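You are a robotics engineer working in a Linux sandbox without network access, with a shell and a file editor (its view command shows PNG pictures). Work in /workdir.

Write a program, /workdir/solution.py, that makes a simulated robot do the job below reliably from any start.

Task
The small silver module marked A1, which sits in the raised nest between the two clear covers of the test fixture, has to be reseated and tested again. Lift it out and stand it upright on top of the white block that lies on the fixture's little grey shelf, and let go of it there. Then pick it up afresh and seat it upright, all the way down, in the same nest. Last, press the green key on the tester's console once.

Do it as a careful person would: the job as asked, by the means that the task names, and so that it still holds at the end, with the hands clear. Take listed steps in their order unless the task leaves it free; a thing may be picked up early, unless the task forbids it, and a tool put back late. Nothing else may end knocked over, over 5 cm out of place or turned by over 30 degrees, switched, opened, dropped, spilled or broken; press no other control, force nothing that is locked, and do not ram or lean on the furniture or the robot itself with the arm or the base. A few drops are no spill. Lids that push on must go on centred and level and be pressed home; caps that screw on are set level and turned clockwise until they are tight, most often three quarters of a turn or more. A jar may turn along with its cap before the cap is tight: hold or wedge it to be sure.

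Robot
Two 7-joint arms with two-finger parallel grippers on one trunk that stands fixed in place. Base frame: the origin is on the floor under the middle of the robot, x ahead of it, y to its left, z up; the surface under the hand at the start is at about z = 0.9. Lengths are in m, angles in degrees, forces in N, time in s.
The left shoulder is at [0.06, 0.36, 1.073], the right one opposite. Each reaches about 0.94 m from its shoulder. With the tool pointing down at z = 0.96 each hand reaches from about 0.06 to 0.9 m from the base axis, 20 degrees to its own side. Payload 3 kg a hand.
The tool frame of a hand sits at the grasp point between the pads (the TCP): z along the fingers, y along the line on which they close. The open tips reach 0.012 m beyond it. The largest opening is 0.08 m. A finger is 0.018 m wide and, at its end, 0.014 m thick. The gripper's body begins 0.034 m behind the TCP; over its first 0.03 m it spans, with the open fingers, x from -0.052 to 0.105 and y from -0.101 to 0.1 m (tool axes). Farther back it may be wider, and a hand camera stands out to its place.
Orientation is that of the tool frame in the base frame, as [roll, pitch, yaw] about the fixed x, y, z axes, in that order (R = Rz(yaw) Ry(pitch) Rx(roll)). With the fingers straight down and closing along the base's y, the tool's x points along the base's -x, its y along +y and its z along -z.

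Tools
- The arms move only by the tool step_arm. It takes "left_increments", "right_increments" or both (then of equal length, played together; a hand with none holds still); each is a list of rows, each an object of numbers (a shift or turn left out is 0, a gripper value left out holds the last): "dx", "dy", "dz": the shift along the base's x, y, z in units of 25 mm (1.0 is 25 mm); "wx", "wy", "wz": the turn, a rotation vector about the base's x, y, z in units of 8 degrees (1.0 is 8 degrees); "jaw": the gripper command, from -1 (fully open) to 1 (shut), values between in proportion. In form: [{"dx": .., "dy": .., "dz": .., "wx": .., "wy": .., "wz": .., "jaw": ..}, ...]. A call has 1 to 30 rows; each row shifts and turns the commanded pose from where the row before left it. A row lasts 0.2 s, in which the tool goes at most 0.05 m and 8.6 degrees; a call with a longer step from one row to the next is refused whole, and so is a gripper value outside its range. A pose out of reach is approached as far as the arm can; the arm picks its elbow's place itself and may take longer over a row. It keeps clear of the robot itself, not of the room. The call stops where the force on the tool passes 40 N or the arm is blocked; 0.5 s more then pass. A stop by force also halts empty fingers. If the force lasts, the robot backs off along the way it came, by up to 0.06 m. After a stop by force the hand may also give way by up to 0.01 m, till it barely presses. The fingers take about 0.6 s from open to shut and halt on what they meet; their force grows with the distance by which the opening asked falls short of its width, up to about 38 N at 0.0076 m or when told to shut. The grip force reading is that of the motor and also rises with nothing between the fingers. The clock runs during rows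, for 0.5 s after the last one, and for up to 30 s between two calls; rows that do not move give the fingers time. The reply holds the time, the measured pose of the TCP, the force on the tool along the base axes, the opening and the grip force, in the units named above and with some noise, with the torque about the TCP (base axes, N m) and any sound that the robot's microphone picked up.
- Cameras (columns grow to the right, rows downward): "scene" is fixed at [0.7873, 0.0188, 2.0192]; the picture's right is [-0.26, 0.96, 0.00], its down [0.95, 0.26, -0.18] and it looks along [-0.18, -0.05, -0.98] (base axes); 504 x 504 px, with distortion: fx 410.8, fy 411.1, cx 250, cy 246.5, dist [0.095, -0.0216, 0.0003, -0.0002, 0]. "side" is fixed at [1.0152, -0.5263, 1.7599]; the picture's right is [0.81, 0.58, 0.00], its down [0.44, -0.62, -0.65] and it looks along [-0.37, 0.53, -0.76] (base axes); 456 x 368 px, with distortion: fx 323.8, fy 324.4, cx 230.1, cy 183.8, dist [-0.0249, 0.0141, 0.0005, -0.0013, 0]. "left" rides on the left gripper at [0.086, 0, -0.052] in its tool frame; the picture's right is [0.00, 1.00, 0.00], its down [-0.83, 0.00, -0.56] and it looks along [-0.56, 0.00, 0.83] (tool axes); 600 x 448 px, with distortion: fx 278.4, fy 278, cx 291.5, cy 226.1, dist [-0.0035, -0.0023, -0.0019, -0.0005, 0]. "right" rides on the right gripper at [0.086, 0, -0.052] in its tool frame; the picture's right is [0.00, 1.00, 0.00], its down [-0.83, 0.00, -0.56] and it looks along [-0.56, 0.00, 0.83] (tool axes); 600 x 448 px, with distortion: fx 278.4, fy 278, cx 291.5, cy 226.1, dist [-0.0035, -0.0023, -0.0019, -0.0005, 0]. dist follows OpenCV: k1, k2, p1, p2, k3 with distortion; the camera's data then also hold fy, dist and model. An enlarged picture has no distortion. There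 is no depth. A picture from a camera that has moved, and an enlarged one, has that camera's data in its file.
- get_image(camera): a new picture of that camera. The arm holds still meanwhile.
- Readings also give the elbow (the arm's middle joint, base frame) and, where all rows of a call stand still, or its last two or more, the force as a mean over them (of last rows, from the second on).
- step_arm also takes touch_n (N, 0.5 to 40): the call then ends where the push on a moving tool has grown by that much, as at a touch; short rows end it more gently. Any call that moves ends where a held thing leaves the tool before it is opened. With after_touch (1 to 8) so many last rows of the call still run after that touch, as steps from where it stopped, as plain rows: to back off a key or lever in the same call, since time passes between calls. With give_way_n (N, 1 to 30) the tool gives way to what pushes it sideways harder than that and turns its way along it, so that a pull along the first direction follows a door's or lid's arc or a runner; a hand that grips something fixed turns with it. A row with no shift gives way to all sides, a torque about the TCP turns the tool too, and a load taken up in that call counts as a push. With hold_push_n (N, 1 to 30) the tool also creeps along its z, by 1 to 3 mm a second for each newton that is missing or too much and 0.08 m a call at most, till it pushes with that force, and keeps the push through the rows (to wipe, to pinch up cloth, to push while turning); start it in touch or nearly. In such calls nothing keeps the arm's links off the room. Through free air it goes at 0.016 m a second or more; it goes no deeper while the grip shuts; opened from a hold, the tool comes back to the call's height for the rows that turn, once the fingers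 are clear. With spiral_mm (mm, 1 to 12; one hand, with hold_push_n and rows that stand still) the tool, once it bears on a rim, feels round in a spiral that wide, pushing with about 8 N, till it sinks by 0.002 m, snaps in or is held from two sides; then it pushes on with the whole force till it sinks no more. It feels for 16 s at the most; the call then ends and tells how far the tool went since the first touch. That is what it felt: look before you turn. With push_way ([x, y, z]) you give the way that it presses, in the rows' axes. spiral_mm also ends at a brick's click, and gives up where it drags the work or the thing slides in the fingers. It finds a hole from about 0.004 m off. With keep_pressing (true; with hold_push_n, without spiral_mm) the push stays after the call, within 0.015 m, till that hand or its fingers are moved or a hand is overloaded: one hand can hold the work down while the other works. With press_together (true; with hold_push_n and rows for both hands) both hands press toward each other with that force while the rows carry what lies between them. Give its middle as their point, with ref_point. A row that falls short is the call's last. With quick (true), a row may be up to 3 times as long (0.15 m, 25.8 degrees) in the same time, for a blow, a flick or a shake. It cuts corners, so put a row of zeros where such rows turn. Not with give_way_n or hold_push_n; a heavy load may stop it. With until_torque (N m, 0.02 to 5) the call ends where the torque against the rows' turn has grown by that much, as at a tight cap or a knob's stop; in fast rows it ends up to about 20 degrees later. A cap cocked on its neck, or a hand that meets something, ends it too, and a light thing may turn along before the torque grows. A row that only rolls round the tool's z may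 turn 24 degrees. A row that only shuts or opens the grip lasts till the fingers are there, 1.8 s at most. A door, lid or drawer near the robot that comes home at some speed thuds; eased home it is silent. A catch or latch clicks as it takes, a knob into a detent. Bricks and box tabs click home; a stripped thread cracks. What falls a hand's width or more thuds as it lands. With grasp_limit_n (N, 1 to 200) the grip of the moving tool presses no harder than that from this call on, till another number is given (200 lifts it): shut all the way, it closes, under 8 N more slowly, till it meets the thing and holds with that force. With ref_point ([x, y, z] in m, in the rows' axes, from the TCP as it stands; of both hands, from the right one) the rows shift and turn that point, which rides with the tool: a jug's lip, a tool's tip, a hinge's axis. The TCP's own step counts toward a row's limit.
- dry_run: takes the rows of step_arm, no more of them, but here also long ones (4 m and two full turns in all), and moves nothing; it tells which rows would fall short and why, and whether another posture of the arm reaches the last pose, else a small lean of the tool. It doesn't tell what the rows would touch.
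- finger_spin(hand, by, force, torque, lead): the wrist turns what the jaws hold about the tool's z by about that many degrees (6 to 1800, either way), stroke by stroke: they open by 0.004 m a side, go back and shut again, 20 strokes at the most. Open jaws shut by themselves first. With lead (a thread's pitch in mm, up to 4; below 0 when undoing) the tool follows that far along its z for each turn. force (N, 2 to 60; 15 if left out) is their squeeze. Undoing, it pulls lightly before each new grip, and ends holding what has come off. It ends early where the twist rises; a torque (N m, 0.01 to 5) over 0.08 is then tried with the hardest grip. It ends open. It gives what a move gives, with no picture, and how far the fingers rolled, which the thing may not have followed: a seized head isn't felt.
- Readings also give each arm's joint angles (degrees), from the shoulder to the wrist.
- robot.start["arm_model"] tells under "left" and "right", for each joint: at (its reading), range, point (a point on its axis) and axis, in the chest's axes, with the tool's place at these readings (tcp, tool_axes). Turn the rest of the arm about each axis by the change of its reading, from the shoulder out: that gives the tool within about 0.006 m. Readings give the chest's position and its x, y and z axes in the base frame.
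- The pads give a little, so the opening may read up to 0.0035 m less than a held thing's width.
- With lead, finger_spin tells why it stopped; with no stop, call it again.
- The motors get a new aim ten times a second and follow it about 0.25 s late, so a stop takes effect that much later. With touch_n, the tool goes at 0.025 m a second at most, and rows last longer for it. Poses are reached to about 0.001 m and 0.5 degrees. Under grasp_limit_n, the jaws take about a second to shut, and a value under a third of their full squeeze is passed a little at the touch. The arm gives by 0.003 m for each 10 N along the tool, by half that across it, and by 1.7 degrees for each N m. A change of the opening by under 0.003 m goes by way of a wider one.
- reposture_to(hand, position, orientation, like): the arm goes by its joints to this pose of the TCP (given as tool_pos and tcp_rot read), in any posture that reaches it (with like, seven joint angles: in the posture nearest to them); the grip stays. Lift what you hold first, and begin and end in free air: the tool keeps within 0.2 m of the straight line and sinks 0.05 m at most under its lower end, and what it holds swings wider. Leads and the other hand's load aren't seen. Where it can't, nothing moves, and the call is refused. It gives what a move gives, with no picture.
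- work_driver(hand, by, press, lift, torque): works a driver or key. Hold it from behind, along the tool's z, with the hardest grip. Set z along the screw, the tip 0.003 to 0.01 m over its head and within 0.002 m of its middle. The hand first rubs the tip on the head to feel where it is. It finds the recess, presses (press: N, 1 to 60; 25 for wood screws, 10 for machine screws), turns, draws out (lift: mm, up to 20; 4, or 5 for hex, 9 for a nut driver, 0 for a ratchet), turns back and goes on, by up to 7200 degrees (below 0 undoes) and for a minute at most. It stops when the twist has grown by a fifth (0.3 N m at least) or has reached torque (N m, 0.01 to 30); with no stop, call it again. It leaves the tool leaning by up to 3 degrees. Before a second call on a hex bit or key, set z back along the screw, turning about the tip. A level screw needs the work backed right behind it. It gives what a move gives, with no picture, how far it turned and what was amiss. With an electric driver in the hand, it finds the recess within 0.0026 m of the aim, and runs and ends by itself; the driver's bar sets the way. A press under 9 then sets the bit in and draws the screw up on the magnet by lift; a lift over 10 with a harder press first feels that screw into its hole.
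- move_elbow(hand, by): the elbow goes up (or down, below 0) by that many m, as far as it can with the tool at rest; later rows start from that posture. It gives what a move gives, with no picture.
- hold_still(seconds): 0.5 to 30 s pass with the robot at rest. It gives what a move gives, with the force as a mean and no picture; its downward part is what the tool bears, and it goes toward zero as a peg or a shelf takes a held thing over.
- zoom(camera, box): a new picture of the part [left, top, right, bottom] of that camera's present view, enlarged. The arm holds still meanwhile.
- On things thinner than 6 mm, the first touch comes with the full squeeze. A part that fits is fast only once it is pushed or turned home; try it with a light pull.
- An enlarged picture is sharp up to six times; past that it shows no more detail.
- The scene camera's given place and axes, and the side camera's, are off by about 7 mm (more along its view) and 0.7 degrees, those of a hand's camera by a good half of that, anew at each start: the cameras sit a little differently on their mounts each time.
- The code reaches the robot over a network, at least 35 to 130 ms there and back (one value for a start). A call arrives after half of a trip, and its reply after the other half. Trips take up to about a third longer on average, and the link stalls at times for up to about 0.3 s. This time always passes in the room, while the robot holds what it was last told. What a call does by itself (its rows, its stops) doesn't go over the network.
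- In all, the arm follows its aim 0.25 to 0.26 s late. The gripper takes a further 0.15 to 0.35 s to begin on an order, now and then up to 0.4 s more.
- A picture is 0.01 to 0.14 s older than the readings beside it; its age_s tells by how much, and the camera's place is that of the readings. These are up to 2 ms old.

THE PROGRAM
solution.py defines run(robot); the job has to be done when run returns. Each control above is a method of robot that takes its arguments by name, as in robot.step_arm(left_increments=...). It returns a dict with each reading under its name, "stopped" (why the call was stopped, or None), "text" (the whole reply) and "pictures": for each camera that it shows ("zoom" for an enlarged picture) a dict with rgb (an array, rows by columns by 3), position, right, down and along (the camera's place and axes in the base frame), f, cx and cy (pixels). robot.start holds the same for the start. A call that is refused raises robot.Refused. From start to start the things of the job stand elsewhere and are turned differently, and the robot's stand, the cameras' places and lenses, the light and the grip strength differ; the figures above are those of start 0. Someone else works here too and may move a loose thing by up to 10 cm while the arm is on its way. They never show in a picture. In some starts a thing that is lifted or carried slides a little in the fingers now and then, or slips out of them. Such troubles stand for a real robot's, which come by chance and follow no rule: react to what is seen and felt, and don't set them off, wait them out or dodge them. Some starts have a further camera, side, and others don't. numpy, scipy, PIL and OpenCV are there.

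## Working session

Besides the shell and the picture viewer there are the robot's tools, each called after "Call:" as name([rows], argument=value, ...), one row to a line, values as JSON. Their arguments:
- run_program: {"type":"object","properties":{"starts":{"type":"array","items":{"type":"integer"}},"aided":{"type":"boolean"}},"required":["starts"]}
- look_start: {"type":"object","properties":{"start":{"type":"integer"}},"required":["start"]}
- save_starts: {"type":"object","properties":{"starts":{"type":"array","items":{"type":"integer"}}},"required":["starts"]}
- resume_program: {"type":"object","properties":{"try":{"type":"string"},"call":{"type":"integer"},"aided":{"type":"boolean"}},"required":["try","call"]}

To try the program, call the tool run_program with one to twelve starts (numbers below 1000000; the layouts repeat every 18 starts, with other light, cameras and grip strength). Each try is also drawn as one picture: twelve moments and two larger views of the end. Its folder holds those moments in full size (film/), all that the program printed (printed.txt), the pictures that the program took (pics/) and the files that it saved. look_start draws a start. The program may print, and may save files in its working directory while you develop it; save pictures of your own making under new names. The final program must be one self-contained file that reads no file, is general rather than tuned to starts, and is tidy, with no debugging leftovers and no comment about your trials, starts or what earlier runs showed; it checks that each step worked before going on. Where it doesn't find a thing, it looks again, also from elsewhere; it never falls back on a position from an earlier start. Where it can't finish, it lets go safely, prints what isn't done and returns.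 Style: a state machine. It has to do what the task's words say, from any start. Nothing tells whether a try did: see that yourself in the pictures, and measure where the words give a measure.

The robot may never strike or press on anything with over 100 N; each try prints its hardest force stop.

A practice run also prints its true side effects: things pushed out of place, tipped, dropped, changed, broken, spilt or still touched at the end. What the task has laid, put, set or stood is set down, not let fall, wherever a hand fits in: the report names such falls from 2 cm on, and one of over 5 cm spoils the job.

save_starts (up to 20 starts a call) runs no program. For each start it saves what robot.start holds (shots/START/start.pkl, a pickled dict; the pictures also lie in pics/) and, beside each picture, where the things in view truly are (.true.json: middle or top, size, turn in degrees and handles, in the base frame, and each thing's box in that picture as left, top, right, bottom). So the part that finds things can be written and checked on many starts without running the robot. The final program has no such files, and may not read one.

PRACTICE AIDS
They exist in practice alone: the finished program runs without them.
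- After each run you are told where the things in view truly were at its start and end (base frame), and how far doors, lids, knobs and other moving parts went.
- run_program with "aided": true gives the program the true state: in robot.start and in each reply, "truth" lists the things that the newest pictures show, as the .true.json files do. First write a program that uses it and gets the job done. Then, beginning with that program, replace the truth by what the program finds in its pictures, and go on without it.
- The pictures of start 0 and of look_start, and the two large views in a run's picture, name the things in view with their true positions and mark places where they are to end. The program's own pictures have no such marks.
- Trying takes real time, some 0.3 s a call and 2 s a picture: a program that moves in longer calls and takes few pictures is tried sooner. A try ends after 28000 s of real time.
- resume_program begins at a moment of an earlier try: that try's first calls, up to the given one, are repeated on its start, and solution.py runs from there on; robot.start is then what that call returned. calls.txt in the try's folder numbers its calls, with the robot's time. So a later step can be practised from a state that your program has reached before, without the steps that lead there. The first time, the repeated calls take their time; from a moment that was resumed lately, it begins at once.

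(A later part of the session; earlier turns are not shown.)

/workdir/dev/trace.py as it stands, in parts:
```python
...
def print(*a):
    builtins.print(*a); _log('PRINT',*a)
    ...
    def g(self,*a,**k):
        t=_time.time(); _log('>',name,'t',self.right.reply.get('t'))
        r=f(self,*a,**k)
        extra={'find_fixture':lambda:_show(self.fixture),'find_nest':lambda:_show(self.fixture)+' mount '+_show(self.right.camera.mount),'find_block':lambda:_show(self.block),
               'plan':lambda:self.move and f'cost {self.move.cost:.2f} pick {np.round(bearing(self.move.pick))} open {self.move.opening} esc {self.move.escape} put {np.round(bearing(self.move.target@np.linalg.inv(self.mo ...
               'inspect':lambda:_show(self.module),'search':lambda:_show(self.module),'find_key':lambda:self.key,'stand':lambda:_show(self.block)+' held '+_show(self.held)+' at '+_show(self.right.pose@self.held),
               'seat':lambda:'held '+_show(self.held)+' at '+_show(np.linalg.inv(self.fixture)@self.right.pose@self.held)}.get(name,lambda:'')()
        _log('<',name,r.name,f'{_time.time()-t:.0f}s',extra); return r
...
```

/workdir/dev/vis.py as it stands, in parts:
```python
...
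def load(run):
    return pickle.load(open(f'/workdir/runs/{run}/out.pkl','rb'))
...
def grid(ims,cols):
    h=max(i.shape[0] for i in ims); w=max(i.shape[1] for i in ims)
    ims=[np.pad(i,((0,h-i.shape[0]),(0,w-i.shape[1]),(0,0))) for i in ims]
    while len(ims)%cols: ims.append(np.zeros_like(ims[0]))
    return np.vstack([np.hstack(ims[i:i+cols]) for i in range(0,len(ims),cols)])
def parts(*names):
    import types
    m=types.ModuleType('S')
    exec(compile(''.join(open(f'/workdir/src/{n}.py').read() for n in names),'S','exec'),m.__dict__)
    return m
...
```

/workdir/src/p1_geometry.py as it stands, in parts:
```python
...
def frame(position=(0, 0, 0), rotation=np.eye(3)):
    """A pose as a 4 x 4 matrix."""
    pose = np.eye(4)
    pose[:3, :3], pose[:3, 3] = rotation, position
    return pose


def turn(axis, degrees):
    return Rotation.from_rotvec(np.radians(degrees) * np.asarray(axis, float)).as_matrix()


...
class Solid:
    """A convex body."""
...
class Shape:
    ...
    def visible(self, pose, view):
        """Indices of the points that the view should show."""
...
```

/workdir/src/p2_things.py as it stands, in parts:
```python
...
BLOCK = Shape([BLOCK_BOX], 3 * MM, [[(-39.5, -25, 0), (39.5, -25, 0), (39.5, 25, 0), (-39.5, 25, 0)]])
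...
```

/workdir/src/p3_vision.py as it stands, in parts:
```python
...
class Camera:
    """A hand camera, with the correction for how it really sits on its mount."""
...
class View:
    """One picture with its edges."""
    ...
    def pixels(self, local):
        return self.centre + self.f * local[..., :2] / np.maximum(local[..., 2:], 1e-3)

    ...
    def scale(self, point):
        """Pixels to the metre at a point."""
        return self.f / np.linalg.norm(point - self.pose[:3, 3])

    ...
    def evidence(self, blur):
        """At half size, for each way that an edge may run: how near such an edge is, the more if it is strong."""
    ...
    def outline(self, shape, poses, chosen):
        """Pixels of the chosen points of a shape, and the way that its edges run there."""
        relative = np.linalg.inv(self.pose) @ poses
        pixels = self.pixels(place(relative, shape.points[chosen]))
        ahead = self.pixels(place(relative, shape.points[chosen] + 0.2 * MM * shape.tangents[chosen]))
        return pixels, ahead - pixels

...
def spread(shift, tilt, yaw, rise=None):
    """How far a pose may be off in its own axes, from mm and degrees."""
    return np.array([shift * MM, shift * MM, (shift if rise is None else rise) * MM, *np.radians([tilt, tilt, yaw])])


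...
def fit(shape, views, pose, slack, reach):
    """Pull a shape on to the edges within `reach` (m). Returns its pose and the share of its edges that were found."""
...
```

```bash
cd /workdir && sed -n 150,300p runs/011_start0/log.txt; ls runs/011_start0 | head -80; sed -n 1,40p runs/011_start0/calls.txt | cut -c1-200
```

```text
   search [ 648.5 -179.3  968.1][ 0.3 -0.5 90.2] 0.98
< stand CARRY 30s [ 648.5 -179.3  968.1][ 0.   0.  90.2] held [ 4.2 -0.6 25.8][ 1.798e+02 -1.000e-01 -1.000e-01] at [ 599.9 -233.2 1080.8][-0.4 -2.3  0.6]
> carry t 167.8
   step right 9  [ 644.4 -182.4 1031.3] [  0.  -0. 180.] F [0.0, 0.1, -0.3] op 0.024  
< carry STAND 4s 
> stand t 172.8
   picture 42
   module [ 649.  -181.4 1005.1][ 0.1  0.1 -0.2] 0.81
   picture 43
   search [ 661.2 -202.   971.3][ 0.1 -0.2 90.3] 0.42
   step right 5  [ 644.  -179.8 1093.3] [  0.  -0. 180.] F [-0.6, 0.0, -0.4] op 0.024  
   picture 44
   search [ 648.3 -179.7  969.2][ 0.4 -0.3 90.1] 0.95
   step right 8  [ 645.8 -180.9 1009.4] [  0.  -0. 180.] F [-1.0, -0.9, -0.8] op 0.024  
   step right 12 {'touch_n': 4} [ 644.3 -182.2  996.8] [  0.  -0. 180.] F [-0.9, 0.5, -0.2] op 0.024 stopped in row 9 (right hand): the force on the tool changed by as much as was asked; the commanded pose now lies on the row's line, as far along as the tool got 
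< stand LET_GO 19s [ 648.3 -179.7  969.2][ 0.   0.  90.1] held [ 4.5 -0.9 26.2][ 1.798e+02 -2.000e-01 -1.000e-01] at [ 648.9 -181.2  970.6][ 0.1  0.1 -0.2]
> let_go t 185.4
   step right 5  [ 644.3 -182.2  996.8] [  0.  -0. 180.] F [-0.1, -0.2, 0.8] op 0.0425  
   step right 6  [ 643.4 -182.1 1059.1] [  0.  -0. 180.] F [0.6, 0.6, -0.2] op 0.0425  
< let_go INSPECT 2s 
> inspect t 189.2
   picture 45
   module [ 648.5 -185.2  971. ][-0.5  0.7 -0.5] 0.82
< inspect PLAN 1s [ 648.5 -185.2  971. ][ 0.   0.  -0.5]
> plan t 189.2
< plan PICK 1s cost 0.16 pick [ -0. -17. 180.] open 0.045 esc [0. 0. 0.] put [ -0. -17. 180.] target [ 849.  -329.3  945. ][ 0.  0. -0.]
> pick t 189.2
   step right 5  [ 626.9 -185.3 1040.5] [ -0. -17. 180.] F [0.5, -0.2, 0.0] op 0.0425  
   step right 5  [ 626.9 -185.3 1040.5] [ -0. -17. 180.] F [-0.4, 0.0, -0.7] op 0.045  
   picture 46
   module [ 649.6 -185.1  971.2][-0.5  0.6 -0.7] 0.81
   step right 5  [ 634.2 -185.5 1021.6] [ -0. -17. 180.] F [-0.3, 0.1, -0.9] op 0.045  
   step right 3  [ 635.  -185.2 1021.5] [ -0. -17. 180.] F [0.2, 0.0, -0.4] op 0.045  
   step right 16 {'touch_n': 6} [ 642.7 -184.3  990.9] [ -0. -17. 180.] F [-0.5, -0.2, 0.1] op 0.045  
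   step right 5  [ 642.8 -184.4  990.8] [ -0. -17. 180.] F [0.3, -0.7, 0.2] op 0.0248  
   step right 5  [ 643.  -185.2 1012.4] [ -0. -17. 180.] F [0.2, -0.3, -1.2] op 0.0248  
< pick CARRY 9s 
> carry t 203.9
   step right 18  [ 840.6 -329.8  992. ] [  0. -17. 180.] F [-0.6, -0.4, -0.1] op 0.0248  
< carry SEAT 5s 
> seat t 208.3
   picture 47
   module [ 847.4 -329.4  971.7][-0.3  0.5 -0.1] 0.76
   step right 4  [ 841.6 -329.9  982.5] [  0. -17. 180.] F [0.5, 0.5, -0.5] op 0.0248  
   step right 3  [ 842.7 -330.   980.9] [  0. -17. 180.] F [-0.5, -1.4, 0.2] op 0.0248  
   step right 5 {'touch_n': 5} [ 842.4 -330.4  970.9] [  0. -17. 180.] F [0.5, -0.1, -0.6] op 0.0248  
   step right 3  [ 840.7 -331.   972. ] [  0. -17. 180.] F [-0.6, 1.1, -1.6] op 0.0248  
   step right 3  [ 842.2 -329.8  972.3] [  0. -17. 180.] F [1.0, -0.2, -0.3] op 0.0248  
   step right 7 {'touch_n': 6} [ 842.  -329.5  965.8] [  0. -17. 180.] F [1.0, 0.4, -0.5] op 0.0248 stopped in row 7 (right hand): the force on the tool changed by as much as was asked; the commanded pose now lies on the row's line, as far along as the tool got 
< seat LET_GO 11s held [ 0.6 -0.4 21.4][179.6 -17.5   0.5] at [-0.1  0.2  0.5][-0.2  0.1 -0.1]
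> let_go t 217.5
   step right 5  [ 842.  -329.6  965.8] [  0. -17. 181.] F [0.4, -0.4, -0.5] op 0.0428  
   step right 6  [ 824.6 -329.9 1022.7] [  0. -17. 181.] F [-1.0, 0.1, 0.1] op 0.0428  
< let_go INSPECT 2s 
> inspect t 221.2
   picture 48
   module [ 849.  -329.8  944.6][-0.6  0.3  0.8] 0.76
< inspect FIND_KEY 1s [ 849.  -329.8  944.6][0.  0.  0.8]
> find_key t 221.2
   step right 28  [ 449.  -183.7 1296.6] [-0.  0.  0.] F [-0.1, -0.4, 0.7] op 0.0428  
   step left 5  [ 551.3  359.9 1253.1] [-0.  0.  0.] F [-0.3, -0.4, -0.1] op 0.0  
   step left 3  [ 551.3  359.9 1253.1] [-0.  0.  0.] F [0.8, 1.1, -1.1] op 0.0  
   picture 49
   step left 13  [ 758.   341.6 1078.5] [ -0. -15. -70.] F [0.2, 0.6, 0.7] op 0.0  
   picture 50
   step left 28  [ 782.   282.3 1083.3] [  0. -15. 110.] F [0.1, -0.5, 0.8] op 0.0  
   picture 51
< find_key PRESS_KEY 12s [0.79068527 0.31635051 0.97022058]
> press_key t 228.1
   step left 20  [ 792.   316.5 1012.3] [ -0. -10.  -0.] F [0.2, -0.7, 0.1] op 0.0  
   step left 14 {'hold_push_n': 7, 'push_way': [0, 0, -1]} [792.  316.3 977. ] [ -0. -10.  -0.] F [-1.4, -0.1, 2.9] op 0.0  click
   step left 14 {'hold_push_n': 7, 'push_way': [0, 0, -1]} [792.1 316.3 976.9] [ -0. -10.  -0.] F [-1.5, 0.2, 6.7] op 0.0  
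   step left 5  [ 789.9  319.8 1078. ] [ -0. -10.   0.] F [-0.2, 0.6, 0.1] op 0.0  
< press_key WITHDRAW 7s 
> withdraw t 228.1
   step left 11  [ 550.3  355.3 1243. ] [0. 0. 0.] F [-1.3, -0.7, 0.1] op 0.0  
PRINT WITHDRAW was cut short: the arm fell short
   step right 6  [ 448.4 -184.  1325.7] [-0. -0.  0.] F [-0.2, -0.4, -0.3] op 0.0428  
PRINT The module is reseated and the green key pressed.
calls.txt
film
film.png
log.txt
pics
printed.txt
solution.py
view000.pkl
view001.pkl
view002.pkl
view003.pkl
view004.pkl
view005.pkl
view006.pkl
view007.pkl
view008.pkl
view009.pkl
view010.pkl
view011.pkl
view012.pkl
view013.pkl
view014.pkl
view015.pkl
view016.pkl
view017.pkl
view018.pkl
view019.pkl
view020.pkl
view021.pkl
view022.pkl
view023.pkl
view024.pkl
view025.pkl
view026.pkl
view027.pkl
view028.pkl
view029.pkl
view030.pkl
view031.pkl
view032.pkl
view033.pkl
view034.pkl
view035.pkl
view036.pkl
view037.pkl
view038.pkl
view039.pkl
view040.pkl
view041.pkl
view042.pkl
view043.pkl
view044.pkl
view045.pkl
view046.pkl
view047.pkl
view048.pkl
view049.pkl
view050.pkl
view051.pkl
1 2.2 s step_arm
2 2.3 s zoom
3 5.0 s dry_run
4 8.2 s step_arm
5 8.2 s zoom
6 8.7 s dry_run
7 12.3 s step_arm
8 12.3 s zoom
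9 13.5 s dry_run
10 17.1 s step_arm
11 17.1 s zoom
12 17.6 s dry_run
13 18.9 s step_arm
14 19.0 s zoom
15 19.7 s dry_run
16 22.0 s step_arm
17 22.0 s zoom
18 24.9 s dry_run
19 27.0 s step_arm
20 29.0 s step_arm
21 29.1 s zoom
22 31.1 s step_arm
23 32.3 s step_arm
24 36.2 s step_arm
25 38.1 s step_arm
26 39.7 s step_arm
27 41.9 s step_arm
28 43.4 s step_arm
29 45.6 s step_arm
30 45.6 s dry_run
31 45.7 s dry_run
32 47.0 s step_arm
33 47.1 s zoom
34 47.2 s zoom
35 47.8 s dry_run
36 49.4 s step_arm
37 49.4 s zoom
38 49.6 s dry_run
39 53.2 s step_arm
40 53.2 s zoom
```

```bash
cd /workdir && cat src/p0_head.py src/p1_geometry.py src/p2_things.py | cut -c1-200
```

```text
"""Reseat module A1 and test it again.

The right hand lifts the module out of its nest, stands it on the white block, lets go, picks it up
afresh and seats it; the left hand then presses the green key. Things are found by fitting their edges
in the pictures of the hand cameras. After each release, and after a slip, the module is looked at
again, and the next move is planned from where and how it really lies.
"""
import collections
import contextlib
import enum
import functools
import itertools

import cv2
import numpy as np
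from scipy.optimize import least_squares
from scipy.spatial import ConvexHull
from scipy.spatial.transform import Rotation

MM = 0.001
X, Y, Z = np.eye(3)


# ---------------------------------------------------------------- geometry

def frame(position=(0, 0, 0), rotation=np.eye(3)):
    """A pose as a 4 x 4 matrix."""
    pose = np.eye(4)
    pose[:3, :3], pose[:3, 3] = rotation, position
    return pose


def turn(axis, degrees):
    return Rotation.from_rotvec(np.radians(degrees) * np.asarray(axis, float)).as_matrix()


def shifted(pose, by):
    return frame(by) @ pose


def nudges(steps):
    """Poses from rows of a shift (m) and a rotation vector (rad)."""
    steps = np.atleast_2d(steps)
    poses = np.tile(np.eye(4), (len(steps), 1, 1))
    poses[:, :3, :3] = Rotation.from_rotvec(steps[:, 3:]).as_matrix()
    poses[:, :3, 3] = steps[:, :3]
    return poses


def place(pose, points):
    """Points carried from the axes of a pose, or of a stack of poses, to those outside."""
    points = np.asarray(points, float)
    moved = np.atleast_2d(points) @ np.swapaxes(pose[..., :3, :3], -1, -2) + pose[..., None, :3, 3]
    return moved[..., 0, :] if points.ndim == 1 else moved


def unit(vectors):
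    return vectors / (np.linalg.norm(vectors, axis=-1, keepdims=True) + 1e-12)


def angle(a, b):
    return np.degrees(np.arccos(np.clip(unit(a) @ unit(b), -1, 1)))


def heading(pose):
    return np.degrees(np.arctan2(pose[1, 0] - pose[0, 1], pose[0, 0] + pose[1, 1]))


def levelled(pose):
    return frame(pose[:3, 3], turn(Z, heading(pose)))


def along(a, b, spacing):
    """Evenly spaced points between two points, and the direction at each."""
    count = max(1, int(round(np.linalg.norm(b - a) / spacing)))
    share = (np.arange(count)[:, None] + 0.5) / count
    return a + share * (b - a), np.tile(unit(b - a), (count, 1))


class Solid:
    """A convex body."""

    def __init__(self, corners):
        self.corners = np.asarray(corners, float)
        self.planes = np.unique(ConvexHull(self.corners).equations.round(6), axis=0)

    def at(self, pose):
        return Solid(place(pose, self.corners))

    def gap(self, points):
        """How far the points are outside (below 0: inside)."""
        return (points @ self.planes[:, :3].T + self.planes[:, 3]).max(-1)

    def hides(self, points, eye):
        near = points @ self.planes[:, :3].T + self.planes[:, 3] + 0.1 * MM
        far = self.planes[:, :3] @ eye + self.planes[:, 3] + 0.1 * MM
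        with np.errstate(divide='ignore', invalid='ignore'):
            crossing = near / (near - far)
        enters = np.where(near > far, crossing, 0).max(1)
        leaves = np.where(near < far, crossing, 1).min(1)
        return np.maximum(enters, 0) < np.minimum(leaves, 1)

    def edges(self):
        touching = np.abs(self.corners @ self.planes[:, :3].T + self.planes[:, 3]) < 0.01 * MM
        return [(self.corners[i], self.corners[j])
                for i, j in itertools.combinations(range(len(self.corners)), 2)
                if (touching[i] & touching[j]).sum() >= 2]


def box(xs, ys, zs):
    """A box from its limits in mm."""
    return Solid(np.array(list(itertools.product(xs, ys, zs))) * MM)


class Shape:
    """What a thing looks like: points on the edges of its solids and on the outlines of its marks.

    A mark is a closed outline in mm, with its brighter side to the left as seen from outside
    if it is `shaded`.
    """

    def __init__(self, solids, spacing, shaded=(), plain=(), hiding=()):
        self.solids = list(solids) + list(hiding)
        pieces = [(*self._creases(solids, a, b, spacing), False) for solid in solids for a, b in solid.edges()]
        for outlines, signed in ((shaded, True), (plain, False)):
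            for outline in outlines:
                outline = np.asarray(outline) * MM
                pieces += [(*along(a, b, spacing * 0.7), signed) for a, b in zip(outline, np.roll(outline, -1, 0))]
        self.points = np.vstack([points for points, _, _ in pieces])
        self.tangents = np.vstack([tangents for _, tangents, _ in pieces])
        self.signed = np.concatenate([np.full(len(points), signed) for points, _, signed in pieces])
        self.middle = (self.points.min(0) + self.points.max(0)) / 2

    @staticmethod
    def _creases(solids, a, b, spacing):
        """The points of an edge at which the joined solids are neither flat nor closed."""
        points, tangents = along(a, b, spacing)
        across = np.linalg.svd(tangents[:1])[2][1:]
        round_it = np.radians(np.arange(3.0, 360, 10))
        ring = points[:, None] + 0.1 * MM * np.column_stack([np.cos(round_it), np.sin(round_it)]) @ across
        filled = np.any([solid.gap(ring) < 0 for solid in solids], 0).sum(1)
        keep = (filled != 18) & (filled != 36)
        return points[keep], tangents[keep]

    def visible(self, pose, view):
        """Indices of the points that the view should show."""
        eye = place(np.linalg.inv(pose), view.pose[:3, 3])
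        world = place(pose, self.points)
        shown = view.holds(world) & (np.abs((unit(self.points - eye) * self.tangents).sum(1)) < 0.95)
        for solid in self.solids:
            shown &= ~solid.hides(self.points, eye)
        for solid in view.hiding:
            shown &= ~solid.hides(world, view.pose[:3, 3])
        return np.flatnonzero(shown)


# ---------------------------------------------------------------- the things (mm, in their own axes)

LETTERS = [  # "A1" about its middle: the A, its hole, the 1
    [(-4.52, -2.48), (-2.68, 2.48), (-1.46, 2.48), (0.36, -2.48), (-0.66, -2.48), (-1.08, -1.21),
     (-3.06, -1.21), (-3.5, -2.48)],
    [(-2.84, -0.49), (-1.32, -0.49), (-2.08, 1.79)],
    [(1.02, -2.48), (1.02, -1.76), (2.3, -1.76), (2.3, 1.7), (1.08, 0.9), (1.08, 1.66), (2.28, 2.48),
     (3.24, 2.48), (3.24, -1.76), (4.4, -1.76), (4.4, -2.48)]]
LABELS = [  # middle of the letters, their right, their up, their scale, the label's half width, bottom and top
    ((-10.15, 0, 23.45), -Y, X, 1.0, (5.5, -4, 4)),
    ((-19.8, 0, 8.2), -Y, Z, 1.0, (5.5, -4, 4)),
    ((-6.6, -12.65, 14.77), X, Z, 1.28, (10, -7.05, 3.95)),
    ((-6.6, 12.65, 14.77), -X, Z, 1.28, (10, -7.05, 3.95))]


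def circle(middle, a, b, radius):
    round_it = np.radians(np.arange(0, 360, 20))[:, None]
    return middle + radius * (np.cos(round_it) * a + np.sin(round_it) * b)


def module_shape():
    """The module: the origin is under its middle, its plug looks along -x."""
    side = [(-15, 0), (20.2, 0), (20.2, 13.9), (14, 23), (-15, 23)]
    solids = [Solid(np.array([(x, y, z) for x, z in side for y in (-12.4, 12.4)]) * MM),
              box((-19.5, -14), (-12.4, 12.4), (0, 13.7)), box((-19.5, -14), (-8.25, 8.25), (14.5, 22.1))]
    ridge = [(6.15, 23), (12, 23), (9.9, 27), (6.15, 27)]
    solids += [Solid(np.array([(x, s * y, z) for x in (-11.4, 12.7) for y, z in ridge]) * MM) for s in (1, -1)]
    printed = []
    for middle, right, up, scale, (half, low, high) in LABELS:
        flat = [[(-half, low), (half, low), (half, high), (-half, high)]] + [np.array(o) * scale for o in LETTERS]
        printed += [middle + np.array(outline) @ [right, up] for outline in flat]
    round_ones = [circle((20.6, 0, 10.1), Y, Z, 3)] + [circle((11.45, y, 15.8), X, Z, 4.6) for y in (-12.9, 12.9)]
    screws = [box((8, 15), (12 * s, 15 * s), (12.3, 19.3)) for s in (1, -1)]
    return Shape(solids, MM, printed, round_ones, screws)


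def hand_solids(opening):
    """The fingers and then the rest of a hand, in tool axes."""
    inner = opening / MM / 2
    root = [(inner + 5, -7), (inner + 15, -7), (inner + 28, -36), (inner + 10, -36)]
    solids = []
    for s in (1, -1):
        solids += [box((-9, 9), (s * inner, s * (inner + 14)), (-9, 12)),
                   Solid(np.array([(x, s * y, z) for x in (-10, 10) for y, z in root]) * MM)]
    palm = [(x, y, z) for y in (-101, 101) for x, z in ((-22, -35), (22, -35), (-32, -105), (32, -105))]
    return solids + [Solid(np.array(palm) * MM), box((66, 105), (-20, 20), (-75, -34)),
                     box((20, 90), (-10, 10), (-110, -60)), box((-52, -25), (-25, 25), (-110, -45)),
                     box((-50, 50), (-50, 50), (-270, -105))]


MODULE = module_shape()
MODULE_BOX = box((-19.5, 20.2), (-12.5, 12.5), (-0.5, 27))
BLOCK_BOX = box((-39.5, 39.5), (-25, 25), (-18.5, 0))
BLOCK = Shape([BLOCK_BOX], 3 * MM, [[(-39.5, -25, 0), (39.5, -25, 0), (39.5, 25, 0), (-39.5, 25, 0)]])
KEY_WIDTH, KEY_PITCH, KEY_HEIGHT = 18 * MM, 52 * MM, 16 * MM  # the height is over the nest

# The fixture has the axes of the seated module.
PLATE_TOP, SHELF_TOP = -44.5, 6.5
SHELF = box((-232, -168), (71, 181), (0.5, SHELF_TOP))
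SHELF_MIDDLE = SHELF.corners.mean(0)
BAR = box((-87, -74), (-62, 45), (6, 10))
COVERS = [box((-68, 30), (41 * s, 155 * s), (-6, -3)) for s in (1, -1)]
NEST = [box((-25.5, 25), (13.3 * s, 21 * s), (-8, 4.5)) for s in (1, -1)] + [box((-25.5, -21), (-21, 21), (-8, 12.5))]
FIXTURE = Shape([SHELF, BAR, *COVERS], 8 * MM,
                plain=[[(-246, -237, PLATE_TOP), (114, -237, PLATE_TOP), (114, 256, PLATE_TOP), (-246, 256, PLATE_TOP)]])
OBSTACLES = [
    box((-600, 120), (-250, 900), (-100, PLATE_TOP - 3)), box((-246, 114), (-237, 256), (-60, PLATE_TOP)),
    SHELF, box((-207, -193), (73, 87), (-45, 1)), box((-207, -193), (165, 179), (-45, 1)),
    BAR, box((-84, -68), (-62, 62), (-45, 6)), *COVERS, box((-72, 30), (-157, 157), (-45, -6)), *NEST,
    box((-103, -68), (77, 140), (-9, -2)), box((-103, -68), (-140, -77), (-9, -2)),      # handles
    box((22, 26), (11, 15), (0, 27)), box((19, 26), (-26, -19), (0, 16)),                # pins of the nest
    box((28, 200), (-10, 10), (-45, 19)), box((33, 103), (70, 90), (-45, 0)),            # probe, stop
    box((0, 103), (-103, -70), (-45, 9)), box((200, 400), (-400, 400), (-100, 600)),     # hook, gantry
    box((-105, 60), (195, 280), (-45, 40)), box((-70, 30), (-300, -180), (-45, 40)),     # clamps
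    box((-60, 50), (265, 350), (-45, 900))]                                              # post
```

```bash
cd /workdir && cat src/p3_vision.py; cat dev/vis.py
```

```text
# ---------------------------------------------------------------- seeing

class Camera:
    """A hand camera, with the correction for how it really sits on its mount."""

    def __init__(self):
        self.mount = np.eye(4)


class View:
    """One picture with its edges."""

    WAYS = 16

    def __init__(self, picture, camera, hiding=()):
        self.rgb, self.camera, self.hiding = picture['rgb'], camera, hiding
        axes = np.column_stack([picture['right'], picture['down'], picture['along']])
        self.given = frame(picture['position'], Rotation.from_matrix(axes).as_matrix())
        self.f, self.centre = picture['f'], np.array([picture['cx'], picture['cy']])
        self.size = np.array(self.rgb.shape[1::-1])
        self.grey = np.log(self.rgb.mean(2, dtype=np.float32) + 12)
        smooth = cv2.GaussianBlur(self.grey, (0, 0), 1.2)
        self.slope = np.dstack([cv2.Sobel(smooth, -1, 1, 0), cv2.Sobel(smooth, -1, 0, 1)]) / 8
        self.faint = max(2.5 * float(np.percentile(np.linalg.norm(self.slope, axis=2), 35)), 0.004)
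        self._distances = None

    @property
    def pose(self):
        return self.given @ self.camera.mount

    def pixels(self, local):
        return self.centre + self.f * local[..., :2] / np.maximum(local[..., 2:], 1e-3)

    def project(self, points):
        return self.pixels(place(np.linalg.inv(self.pose), points))

    def ray(self, pixels):
        flat = (np.asarray(pixels) - self.centre) / self.f
        return unit(np.concatenate([flat, np.ones_like(flat[..., :1])], -1) @ self.pose[:3, :3].T)

    def scale(self, point):
        """Pixels to the metre at a point."""
        return self.f / np.linalg.norm(point - self.pose[:3, 3])

    def holds(self, points):
        pixels = self.project(points)
        return ((pixels > 3) & (pixels < self.size - 4)).all(-1)

    def evidence(self, blur):
        """At half size, for each way that an edge may run: how near such an edge is, the more if it is strong."""
        if self._distances is None:
            slope = (self.slope * (100 / self.faint)).clip(-30000, 30000).astype(np.int16)
            way = np.arctan2(self.slope[..., 0], -self.slope[..., 1]) + np.pi
            runs = [np.cos(way - 2 * np.pi * k / self.WAYS) > 0.94 for k in range(self.WAYS)]
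            edges = [cv2.Canny(slope[..., 0].copy(), slope[..., 1].copy(), low, 1.6 * low, L2gradient=True) > 0
                     for low in (100, 350)]
            self._distances = np.array([[cv2.distanceTransform(np.uint8(~(edge & run)), cv2.DIST_L2, 3)[::2, ::2]
                                         for run in runs] for edge in edges]).clip(0, 1e4)
        signed = (1 / (1 + (self._distances / np.float32(max(blur, 1.5))) ** 2)).mean(0)
        either = np.maximum(signed, np.roll(signed, self.WAYS // 2, 0))
        return np.array([either - either.mean(0), signed - signed.mean(0)])

    def outline(self, shape, poses, chosen):
        """Pixels of the chosen points of a shape, and the way that its edges run there."""
        relative = np.linalg.inv(self.pose) @ poses
        pixels = self.pixels(place(relative, shape.points[chosen]))
        ahead = self.pixels(place(relative, shape.points[chosen] + 0.2 * MM * shape.tangents[chosen]))
        return pixels, ahead - pixels

    def match(self, shape, pose, chosen, reach):
        """For each chosen point: its normal, the nearest fitting edge along it, and how clear that edge is."""
        pixels, runs = self.outline(shape, pose, chosen)
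        normals = unit(runs[:, ::-1] * [1, -1])
        offsets = np.arange(-int(reach) - 1, int(reach) + 2)
        line = (pixels[:, None] + offsets[:, None] * normals[:, None]).astype(np.float32)
        slope = cv2.remap(self.slope, line[..., 0], line[..., 1], cv2.INTER_LINEAR)
        rise = (slope * normals[:, None]).sum(2)
        rise = np.where(shape.signed[chosen, None], rise, np.abs(rise))
        before, middle, after = rise[:, :-2], rise[:, 1:-1], rise[:, 2:]
        peak = (middle > before) & (middle >= after) & (middle > 0.9 * np.linalg.norm(slope[:, 1:-1], axis=2))
        clear = np.where(peak, middle ** 2 / (middle ** 2 + self.faint ** 2), 0)
        best = (clear * np.abs(middle) ** 0.3 / (1 + (2 * offsets[1:-1] / reach) ** 2)).argmax(1)
        before, middle, after, clear = (a[np.arange(len(best)), best] for a in (before, middle, after, clear))
        fine = 0.5 * (before - after) / np.minimum(before - 2 * middle + after, -1e-9)
        return normals, pixels + normals * (offsets[best + 1] + fine.clip(-1, 1))[:, None], clear


def spread(shift, tilt, yaw, rise=None):
    """How far a pose may be off in its own axes, from mm and degrees."""
    return np.array([shift * MM, shift * MM, (shift if rise is None else rise) * MM, *np.radians([tilt, tilt, yaw])])


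def about(shape, steps):
    """Nudges that turn a shape about its middle."""
    return frame(shape.middle) @ nudges(steps) @ frame(-shape.middle)


def fit(shape, views, pose, slack, reach):
    """Pull a shape on to the edges within `reach` (m). Returns its pose and the share of its edges that were found."""
    probes, moved = about(shape, np.vstack([np.zeros(6), np.eye(6) * 1e-5])), np.zeros(6)
    for shrink in (1, 0.7, 0.5, 0.35, 0.25, 0.2, 0.2):
        rows, misses, weights, found = [], [], [], []
        for view in views:
            chosen = shape.visible(pose, view)
            if len(chosen) < 20:
                continue
            width = max(reach * shrink * view.scale(pose[:3, 3]), 2.5)
            normals, targets, clear = view.match(shape, pose, chosen, width)
            across = ((view.project(place(pose @ probes, shape.points[chosen])) - targets) * normals).sum(2)
            rows.append((across[1:] - across[0]).T / 1e-5 * slack)
            misses.append(across[0])
            weights.append(clear / (1 + (3 * across[0] / width) ** 2) / width ** 2)
            found.append(clear)
        if not rows:
            return pose, 0.0
        rows, misses, weights = np.vstack(rows), np.concatenate(misses), np.concatenate(weights)
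        step = -np.linalg.solve((rows.T * weights) @ rows + np.eye(6), (rows.T * weights) @ misses + moved)
        moved += step
        pose = pose @ about(shape, step * slack)[0]
    return pose, float(np.concatenate(found).mean())


def calibrate(shape, views, poses):
    """Correct the camera's mount so that the poses of a level thing found in single views become one; returns it."""
    camera, matches = views[0].camera, []
    for view, pose in zip(views, poses):
        chosen = shape.visible(pose, view)
        normals, targets, clear = view.match(shape, pose, chosen, 3)
        weights = clear / (0.05 * MM * view.scale(pose[:3, 3]) * np.sqrt(len(chosen)))
        matches.append((view, shape.points[chosen], normals * weights[:, None], targets))
    slack = np.concatenate([spread(20, 0.2, 5), spread(2.5, 0.35, 0.35, 6)])

    def misses(guess):
        nudge, camera.mount = nudges((guess * slack).reshape(2, 6))
        pose = levelled(poses[-1]) @ nudge
        return np.concatenate([guess] + [((view.project(place(pose, points)) - targets) * normals).sum(1)
                                         for view, points, normals, targets in matches])

    nudge, camera.mount = nudges((least_squares(misses, np.zeros(12)).x * slack).reshape(2, 6))
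    return levelled(poses[-1]) @ nudge


def search(shape, views, guesses, slack, grain, tries=8000):
    """Find a shape within `slack` of any of the guesses, down to `grain` (m). Returns as fit does."""
    random, spot = np.random.default_rng(0), guesses[0][:3, 3]
    shown = [[random.permutation(shape.visible(guess, view))[:200] for view in views] for guess in guesses]
    stiffness = []  # how far the edges move in the pictures (m at the thing) for a step of one slack
    for guess, points in zip(guesses, shown):
        probes = guess @ about(shape, np.vstack([np.zeros(6), np.diag(slack) / 100]))
        pixels = np.hstack([view.outline(shape, probes, chosen)[0].reshape(7, -1) / view.scale(spot)
                            for view, chosen in zip(views, points)])
        moves = (pixels[1:] - pixels[0]) * 100
        stiffness.append(2 * moves @ moves.T / max(moves.shape[1], 1))
    blur = grain
    while np.prod(np.maximum(np.linalg.eigvalsh(stiffness[0]) / blur ** 2, 1)) > tries ** 2 / 16:
        blur *= 1.1

    def best_of(k, steps, count):
        poses, total = guesses[k] @ about(shape, steps * slack), np.zeros(len(steps))
        for view, chosen, evidence in zip(views, shown[k], maps):
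            pixels, runs = view.outline(shape, poses, chosen)
            column, row = np.moveaxis((pixels.clip(0, view.size - 2) / 2 + 0.5).astype(int), -1, 0)
            way = np.rint(np.arctan2(runs[..., 1], runs[..., 0]) / (2 * np.pi) * View.WAYS).astype(int) % View.WAYS
            inside = ((pixels > 0) & (pixels < view.size)).all(-1)
            total += (evidence[shape.signed[chosen].astype(int), way, row, column] * inside).sum(1)
        return [(total[i] / max(sum(map(len, shown[k])), 50), k, steps[i]) for i in np.argsort(-total)[:count]]

    maps = [view.evidence(blur * view.scale(spot)) for view in views]
    climbers = [entry for k in range(len(guesses)) for _ in range(tries // 2000)
                for entry in best_of(k, random.uniform(-1, 1, (2000, 6)), 40)]
    for round_ in range(6 + int(np.log(blur / grain) / np.log(1.3))):
        climbers.sort(key=lambda entry: -entry[0])
        del climbers[max(6, int(100 * 0.7 ** round_)):]
        maps = [view.evidence(blur * view.scale(spot)) for view in views]
        for i, (_, k, step) in enumerate(climbers):
            strides = random.multivariate_normal(np.zeros(6), np.linalg.inv(stiffness[k] / blur ** 2 + 4 * np.eye(6)), 80)
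            strides *= np.linspace(0, 1, 80)[:, None] ** 0.5
            climbers[i], = best_of(k, (step + strides).clip(-1, 1), 1)
        blur = max(blur / 1.3, grain)
    return max((fit(shape, views, guesses[k] @ about(shape, step * slack)[0], slack, 2 * grain)
                for _, k, step in climbers), key=lambda result: result[1])


def read_letters(view, scale):
    """Each "A1" in a view, as the affine map from the letters' own mm to pixels; `scale` is roughly in px/m."""
    to_canvas = np.array([[4, 0, 21], [0, -4, 13], [0, 0, 1.0]])
    drawn = [cv2.fillPoly(np.zeros((216, 344), np.float32), [np.int32(np.rint(np.array(o) * [32, -32] + [171.5, 107.5]))
                                                             for o in outlines], 1) for outlines in (LETTERS[:2], LETTERS)]
    drawn = [cv2.resize(canvas, (43, 27), interpolation=cv2.INTER_AREA) for canvas in drawn]
    template = -cv2.GaussianBlur(drawn[1], (0, 0), 0.8)
    spots = np.mgrid[:27, :43][::-1].reshape(2, -1).T
    turns = [turn(Z, degrees)[:2, :2] for degrees in range(0, 360, 8)]
    trials = []  # canvas to a blob's own axes, with the blob as the A alone or as both letters
    for canvas in drawn:
        middle = np.average(spots, 0, canvas.ravel())
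        whiten = np.linalg.inv(np.linalg.cholesky(np.cov(spots.T, aweights=canvas.ravel())))
        trials += [turned @ np.column_stack([whiten, -whiten @ middle]) for turned in turns]
    trials = np.array(trials)
    sparse = trials @ np.column_stack([spots, np.ones(len(spots))])[::3].T
    wanted = unit(template.ravel()[::3] - template.ravel()[::3].mean())

    grey, side = cv2.GaussianBlur(view.grey, (0, 0), 0.7), int(1.6 * MM * scale) * 2 + 1
    disc = cv2.getStructuringElement(cv2.MORPH_ELLIPSE, (side, side))
    depth = cv2.morphologyEx(grey, cv2.MORPH_BLACKHAT, disc)
    _, blobs, boxes, _ = cv2.connectedComponentsWithStats(np.uint8(depth > np.maximum(cv2.dilate(depth, disc) / 2, 0.1)))
    found = []
    for index, (left, top, width, height, area) in enumerate(boxes):
        if not max(20, 2 * (MM * scale) ** 2) < area < 80 * (MM * scale) ** 2:
            continue
        pixels = np.argwhere(blobs[top:top + height, left:left + width] == index)[:, ::-1] + [left, top]
        middle, root = pixels.mean(0), np.linalg.cholesky(np.cov(pixels.T) + 0.1 * np.eye(2))
        if np.linalg.cond(root) > 5:
            continue
        where = (root @ sparse + middle[:, None]).astype(np.float32)
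        patches = cv2.remap(grey, where[:, 0], where[:, 1], cv2.INTER_LINEAR, borderMode=cv2.BORDER_REPLICATE)
        likeness = unit(patches - patches.mean(1, keepdims=True)) @ wanted
        if likeness.max() < 0.5:
            continue
        warp = np.float32(root @ trials[likeness.argmax()] + np.column_stack([np.zeros((2, 2)), middle]))
        try:
            likeness, warp = cv2.findTransformECC(template, grey, warp, cv2.MOTION_AFFINE, (3, 40, 1e-4), None, 1)
        except cv2.error:
            continue
        if likeness > 0.85 and np.linalg.det(warp[:, :2]) > 0:
            found.append((likeness, warp @ to_canvas))
    return [warp for _, warp in sorted(found, key=lambda entry: -entry[0])]


def poses_from_letters(view, warp):
    """The module's poses that would show these letters: two for each of its labels."""
    corners = np.array([[-4, -2], [4, -2], [4, 2], [-4, 2.0]])
    flat = (corners @ warp[:, :2].T + warp[:, 2] - view.centre) / view.f
    poses = []
    for middle, right, up, scale, _ in LABELS:
        label = frame(np.array(middle) * MM, np.column_stack([right, up, np.cross(right, up)]))
        points = np.column_stack([corners * scale * MM, np.zeros(4)])
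        _, turns, shifts, _ = cv2.solvePnPGeneric(points, flat, np.eye(3), None, flags=cv2.SOLVEPNP_IPPE)
        poses += [view.pose @ nudges(np.vstack([shift, turned]).ravel())[0] @ np.linalg.inv(label)
                  for turned, shift in zip(turns, shifts)]
    return poses


def find_module(view, spot, guess=None):
    """The module's pose in a view that looks at `spot`, from its letters or from a close guess; else None."""
    trials = [pose for warp in read_letters(view, view.scale(spot))[:2] for pose in poses_from_letters(view, warp)]
    trials += [] if guess is None else [guess]
    results = sorted((fit(MODULE, [view], pose, spread(8, 15, 15), 2 * MM) for pose in trials), key=lambda r: -r[1])
    results = [fit(MODULE, [view], pose, spread(8, 15, 15), 1.5 * MM) for pose, _ in results[:3]]
    pose, share = max(results, key=lambda result: result[1], default=(None, 0))
    return pose if share > 0.65 else None


def coloured_discs(view, hues):
    """Middle (px) and diameter (px) of each roundish patch with a hue in the given range (degrees)."""
    grey_world = view.rgb / np.float32(view.rgb.mean((0, 1)) / view.rgb.mean()) ** 0.5 / 255
    hue, saturation, _ = cv2.split(cv2.cvtColor(cv2.GaussianBlur(grey_world, (0, 0), 0.8), cv2.COLOR_RGB2HSV))
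    mask = np.uint8((hue > hues[0]) & (hue < hues[1]) & (saturation > 0.27))
    discs = []
    for contour in cv2.findContours(mask, cv2.RETR_EXTERNAL, cv2.CHAIN_APPROX_NONE)[0]:
        moments, (_, radius) = cv2.moments(contour), cv2.minEnclosingCircle(contour)
        if moments['m00'] > max(8, 0.45 * np.pi * radius ** 2):
            middle = np.array([moments['m10'], moments['m01']]) / moments['m00']
            discs.append((middle, 2 * np.sqrt(moments['m00'] / np.pi) + 1))
    return discs


def find_key(view, height):
    """The green key, taken to be at about this height: a green disc of a key's size beside a blue one; else None."""
    def keys(hues):
        eye, spots = view.pose[:3, 3], []
        for middle, diameter in coloured_discs(view, hues):
            ray = view.ray(middle)
            spot = eye + ray * (height - eye[2]) / min(ray[2], -0.05)
            if 0.6 < diameter / view.scale(spot) / KEY_WIDTH < 1.6:
                spots.append(spot)
        return spots

    pairs = [(abs(np.linalg.norm(green - blue) / KEY_PITCH - 1), green)
             for green in keys((90, 175)) for blue in keys((195, 250))]
    off, green = min(pairs, key=lambda pair: pair[0], default=(1, None))
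    return green if off < 0.25 else None


def crossing(eyes, spots):
    """The point nearest to the lines of sight from the eyes through the spots."""
    across = [np.eye(3) - np.outer(ray, ray) for ray in unit(np.array(spots) - eyes)]
    return np.linalg.solve(sum(across), sum(matrix @ eye for matrix, eye in zip(across, eyes)))
import numpy as np, cv2, pickle
def load(run):
    return pickle.load(open(f'/workdir/runs/{run}/out.pkl','rb'))
def pic(r): return list(r['pictures'].values())[0]
def overlay(S,view,shape,pose,k=1,gamma=0.8):
    im=np.clip(255*(view.rgb[...,::-1]/255.)**gamma,0,255).astype(np.uint8)
    if k!=1: im=cv2.resize(im,None,fx=k,fy=k,interpolation=cv2.INTER_CUBIC)
    im=np.ascontiguousarray(im)
    ch=shape.visible(pose,view)
    if len(ch):
        px,_=view.outline(shape,pose,ch)
        _,_,clear=view.match(shape,pose,ch,2.5)
        for p,c in zip(px,clear):
            q=((p+0.5)*k-0.5)*16
            cv2.circle(im,(int(q[0]),int(q[1])),14,(0,255,0) if c>0.5 else (0,0,255),-1,cv2.LINE_AA,4)
    return im
def ortho(S,view,pose,origin,u,v,ur,vr,k=14,gamma=0.7,step=2):
    "orthophoto of the plane origin+a*u+b*v (mm, object axes), v up"
    a=np.arange(ur[0],ur[1],1/k); b=np.arange(vr[1],vr[0],-1/k)
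    P=(np.array(origin)+a[None,:,None]*np.array(u)+b[:,None,None]*np.array(v))*0.001
    px=view.project(S.place(pose,P.reshape(-1,3))).reshape(len(b),len(a),2).astype(np.float32)
    im=cv2.remap(view.rgb[...,::-1].copy(),px[...,0],px[...,1],cv2.INTER_CUBIC)
    im=np.clip(255*(im/255.)**gamma,0,255).astype(np.uint8)
    for x in range(int(np.ceil(ur[0]/step))*step,int(ur[1]),step):
        c=int(round((x-ur[0])*k))
        if x%(2*step)==0: cv2.putText(im,str(x),(c-8,10),0,0.36,(0,255,255),1)
        for y in range(int(np.ceil(vr[0]/step))*step,int(vr[1]),step):
            r=int(round((vr[1]-y)*k)); cv2.circle(im,(c,r),1 if x%(2*step)==0 and y%(2*step)==0 else 0,(0,0,255),-1)
            if y%(2*step)==0: cv2.putText(im,str(y),(0,r+4),0,0.36,(0,255,255),1)
    return im
def grid(ims,cols):
    h=max(i.shape[0] for i in ims); w=max(i.shape[1] for i in ims)
    ims=[np.pad(i,((0,h-i.shape[0]),(0,w-i.shape[1]),(0,0))) for i in ims]
    while len(ims)%cols: ims.append(np.zeros_like(ims[0]))
    return np.vstack([np.hstack(ims[i:i+cols]) for i in range(0,len(ims),cols)])
def parts(*names):
    import types
    m=types.ModuleType('S')
    exec(compile(''.join(open(f'/workdir/src/{n}.py').read() for n in names),'S','exec'),m.__dict__)
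    return m
def show(T):
    from scipy.spatial.transform import Rotation as R
    return f"{np.round(T[:3,3]*1000,2)} {np.round(R.from_matrix(T[:3,:3]).as_euler('xyz',degrees=True),2)}"
def tool(S,p):
    A=np.column_stack([p['right'],p['down'],p['along']]); C=S.frame([0.086,0,-0.052],np.column_stack([[0,1,0],[-0.8265,0,-0.563],[-0.563,0,0.8265]]))
    return S.frame(p['position'],A)@np.linalg.inv(C)
def mkview(S,r,cam,opening,extra=()):
    p=pic(r) if 'pictures' in r else r
    T=tool(S,p)
    return S.View(p,cam,[s.at(T) for s in S.hand_solids(opening)[:4]]+list(extra))
```

```bash
cd /workdir && cat > dev/views.py <<'EOF'
import sys,pickle,cv2,numpy as np
sys.path.insert(0,'/workdir/dev')
from vis import grid
run=sys.argv[1]; out=sys.argv[2]; cols=int(sys.argv[3]); W=int(sys.argv[4]); ims=[]
for i in sys.argv[5:]:
    v=pickle.load(open(f'/workdir/runs/{run}/view{int(i):03d}.pkl','rb'))
    im=np.clip(255*(v['rgb'][...,::-1]/255.)**0.8,0,255).astype(np.uint8)
    im=cv2.resize(im,(W,W*im.shape[0]//im.shape[1]),interpolation=cv2.INTER_AREA)
    cv2.putText(im,i,(5,18),0,0.6,(0,0,255),2); ims.append(im)
cv2.imwrite(out,grid(ims,cols))
EOF
python3 dev/views.py 011_start0 tmp/v.png 3 440 8 9 5 30 34 35 43 44 40
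```

```text
(no output)
```

View /workdir/tmp/v.png

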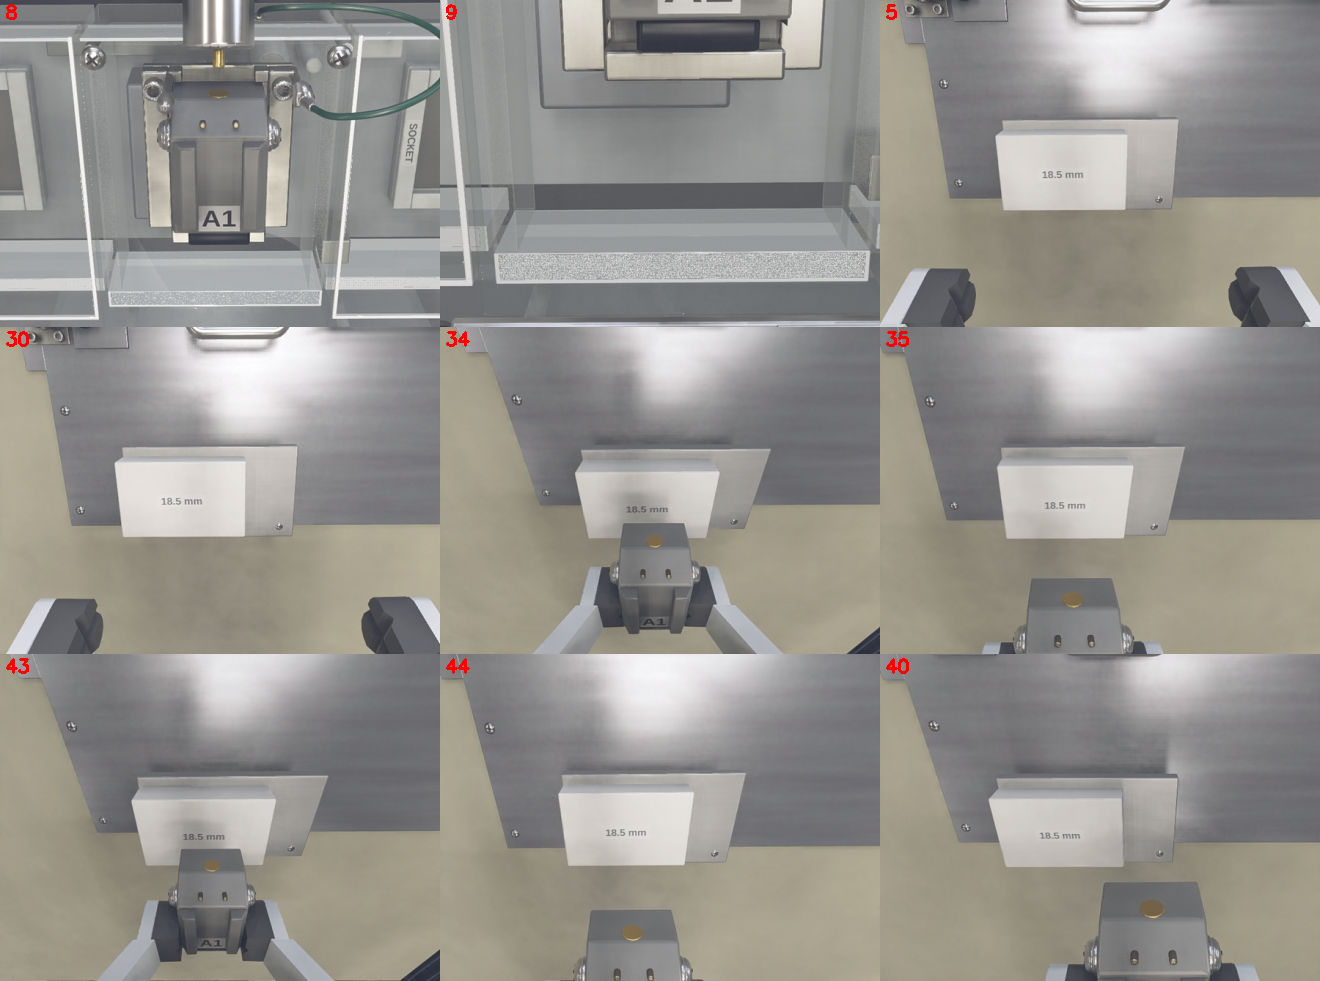

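```bash
cd /workdir && cat >> dev/vis.py <<'EOF'
def saved(S,run,i):
    v=pickle.load(open(f'/workdir/runs/{run}/view{int(i):03d}.pkl','rb'))
    cam=S.Camera(); cam.mount=v['mount']; g=v['given']
    return S.View(dict(rgb=v['rgb'],right=g[:3,0],down=g[:3,1],along=g[:3,2],position=g[:3,3],f=v['f'],cx=v['centre'][0],cy=v['centre'][1]),cam,[S.Solid(c) for c in v['hiding']])
EOF
cat > dev/t10.py <<'EOF'
import sys; sys.path.insert(0,'/workdir/dev')
from vis import *
S=parts('p0_head','p1_geometry','p2_things','p3_vision')
true=S.frame([.6492,-.1797,.969],S.turn(S.Z,90)); bad=S.frame([.659,-.258,.9729],S.turn(S.Z,90))
for i in (5,30,35,40):
    v=saved(S,'011_start0',i)
    print(i,v.size,v.scale(true[:3,3]),v.faint,S.fit(S.BLOCK,[v],true,S.spread(5,.5,5,1.5),.002)[1])
    for blur in (8,5,3,2,1):
        ev=v.evidence(blur*.001*v.scale(true[:3,3])); out=[]
        for T in (true,bad):
            ch=S.BLOCK.visible(T,v); pixels,runs=v.outline(S.BLOCK,T,ch)
            column,row=np.moveaxis((pixels.clip(0,v.size-2)/2+0.5).astype(int),-1,0)
            way=np.rint(np.arctan2(runs[...,1],runs[...,0])/(2*np.pi)*16).astype(int)%16
            out.append(round(float(ev[S.BLOCK.signed[ch].astype(int),way,row,column].mean()),2))
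        print('  ',blur,out)
EOF
python3 dev/t10.py
```

```text
5 [600 447] 2176.3997236850078 0.005613967659883201 0.9696772639500723
   8 [0.23, 0.24]
   5 [0.26, 0.28]
   3 [0.27, 0.3]
   2 [0.27, 0.29]
   1 [0.26, 0.25]
30 [600 447] 2154.996869505379 0.005516165401786566 0.9605387568989441
   8 [0.23, 0.25]
   5 [0.26, 0.29]
   3 [0.28, 0.31]
   2 [0.28, 0.3]
   1 [0.28, 0.28]
35 [600 447] 2151.810716079814 0.00506911426782608 0.9226460334401975
   8 [0.16, 0.21]
   5 [0.19, 0.22]
   3 [0.22, 0.22]
   2 [0.23, 0.2]
   1 [0.23, 0.16]
40 [600 447] 2094.0653447435275 0.00522774294950068 0.9470526226548821
   8 [0.19, 0.12]
   5 [0.22, 0.13]
   3 [0.24, 0.12]
   2 [0.24, 0.12]
   1 [0.21, 0.09]
```

```bash
cd /workdir && sed -i 's/way = np.arctan2(self.slope\[..., 0\], -self.slope\[..., 1\]) + np.pi/way = np.arctan2(self.slope[..., 0], -self.slope[..., 1])/' src/p3_vision.py && python3 dev/t10.py
```

```text
5 [600 447] 2176.3997236850078 0.005613967659883201 0.9696772639500723
   8 [0.53, 0.12]
   5 [0.63, 0.14]
   3 [0.7, 0.16]
   2 [0.73, 0.16]
   1 [0.71, 0.14]
30 [600 447] 2154.996869505379 0.005516165401786566 0.9605387568989441
   8 [0.55, 0.16]
   5 [0.65, 0.19]
   3 [0.71, 0.2]
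   2 [0.74, 0.2]
   1 [0.74, 0.17]
35 [600 447] 2151.810716079814 0.00506911426782608 0.9226460334401975
   8 [0.51, 0.09]
   5 [0.61, 0.11]
   3 [0.67, 0.1]
   2 [0.69, 0.09]
   1 [0.65, 0.06]
40 [600 447] 2094.0653447435275 0.00522774294950068 0.9470526226548821
   8 [0.47, 0.07]
   5 [0.55, 0.08]
   3 [0.59, 0.07]
   2 [0.59, 0.06]
   1 [0.5, 0.04]
```

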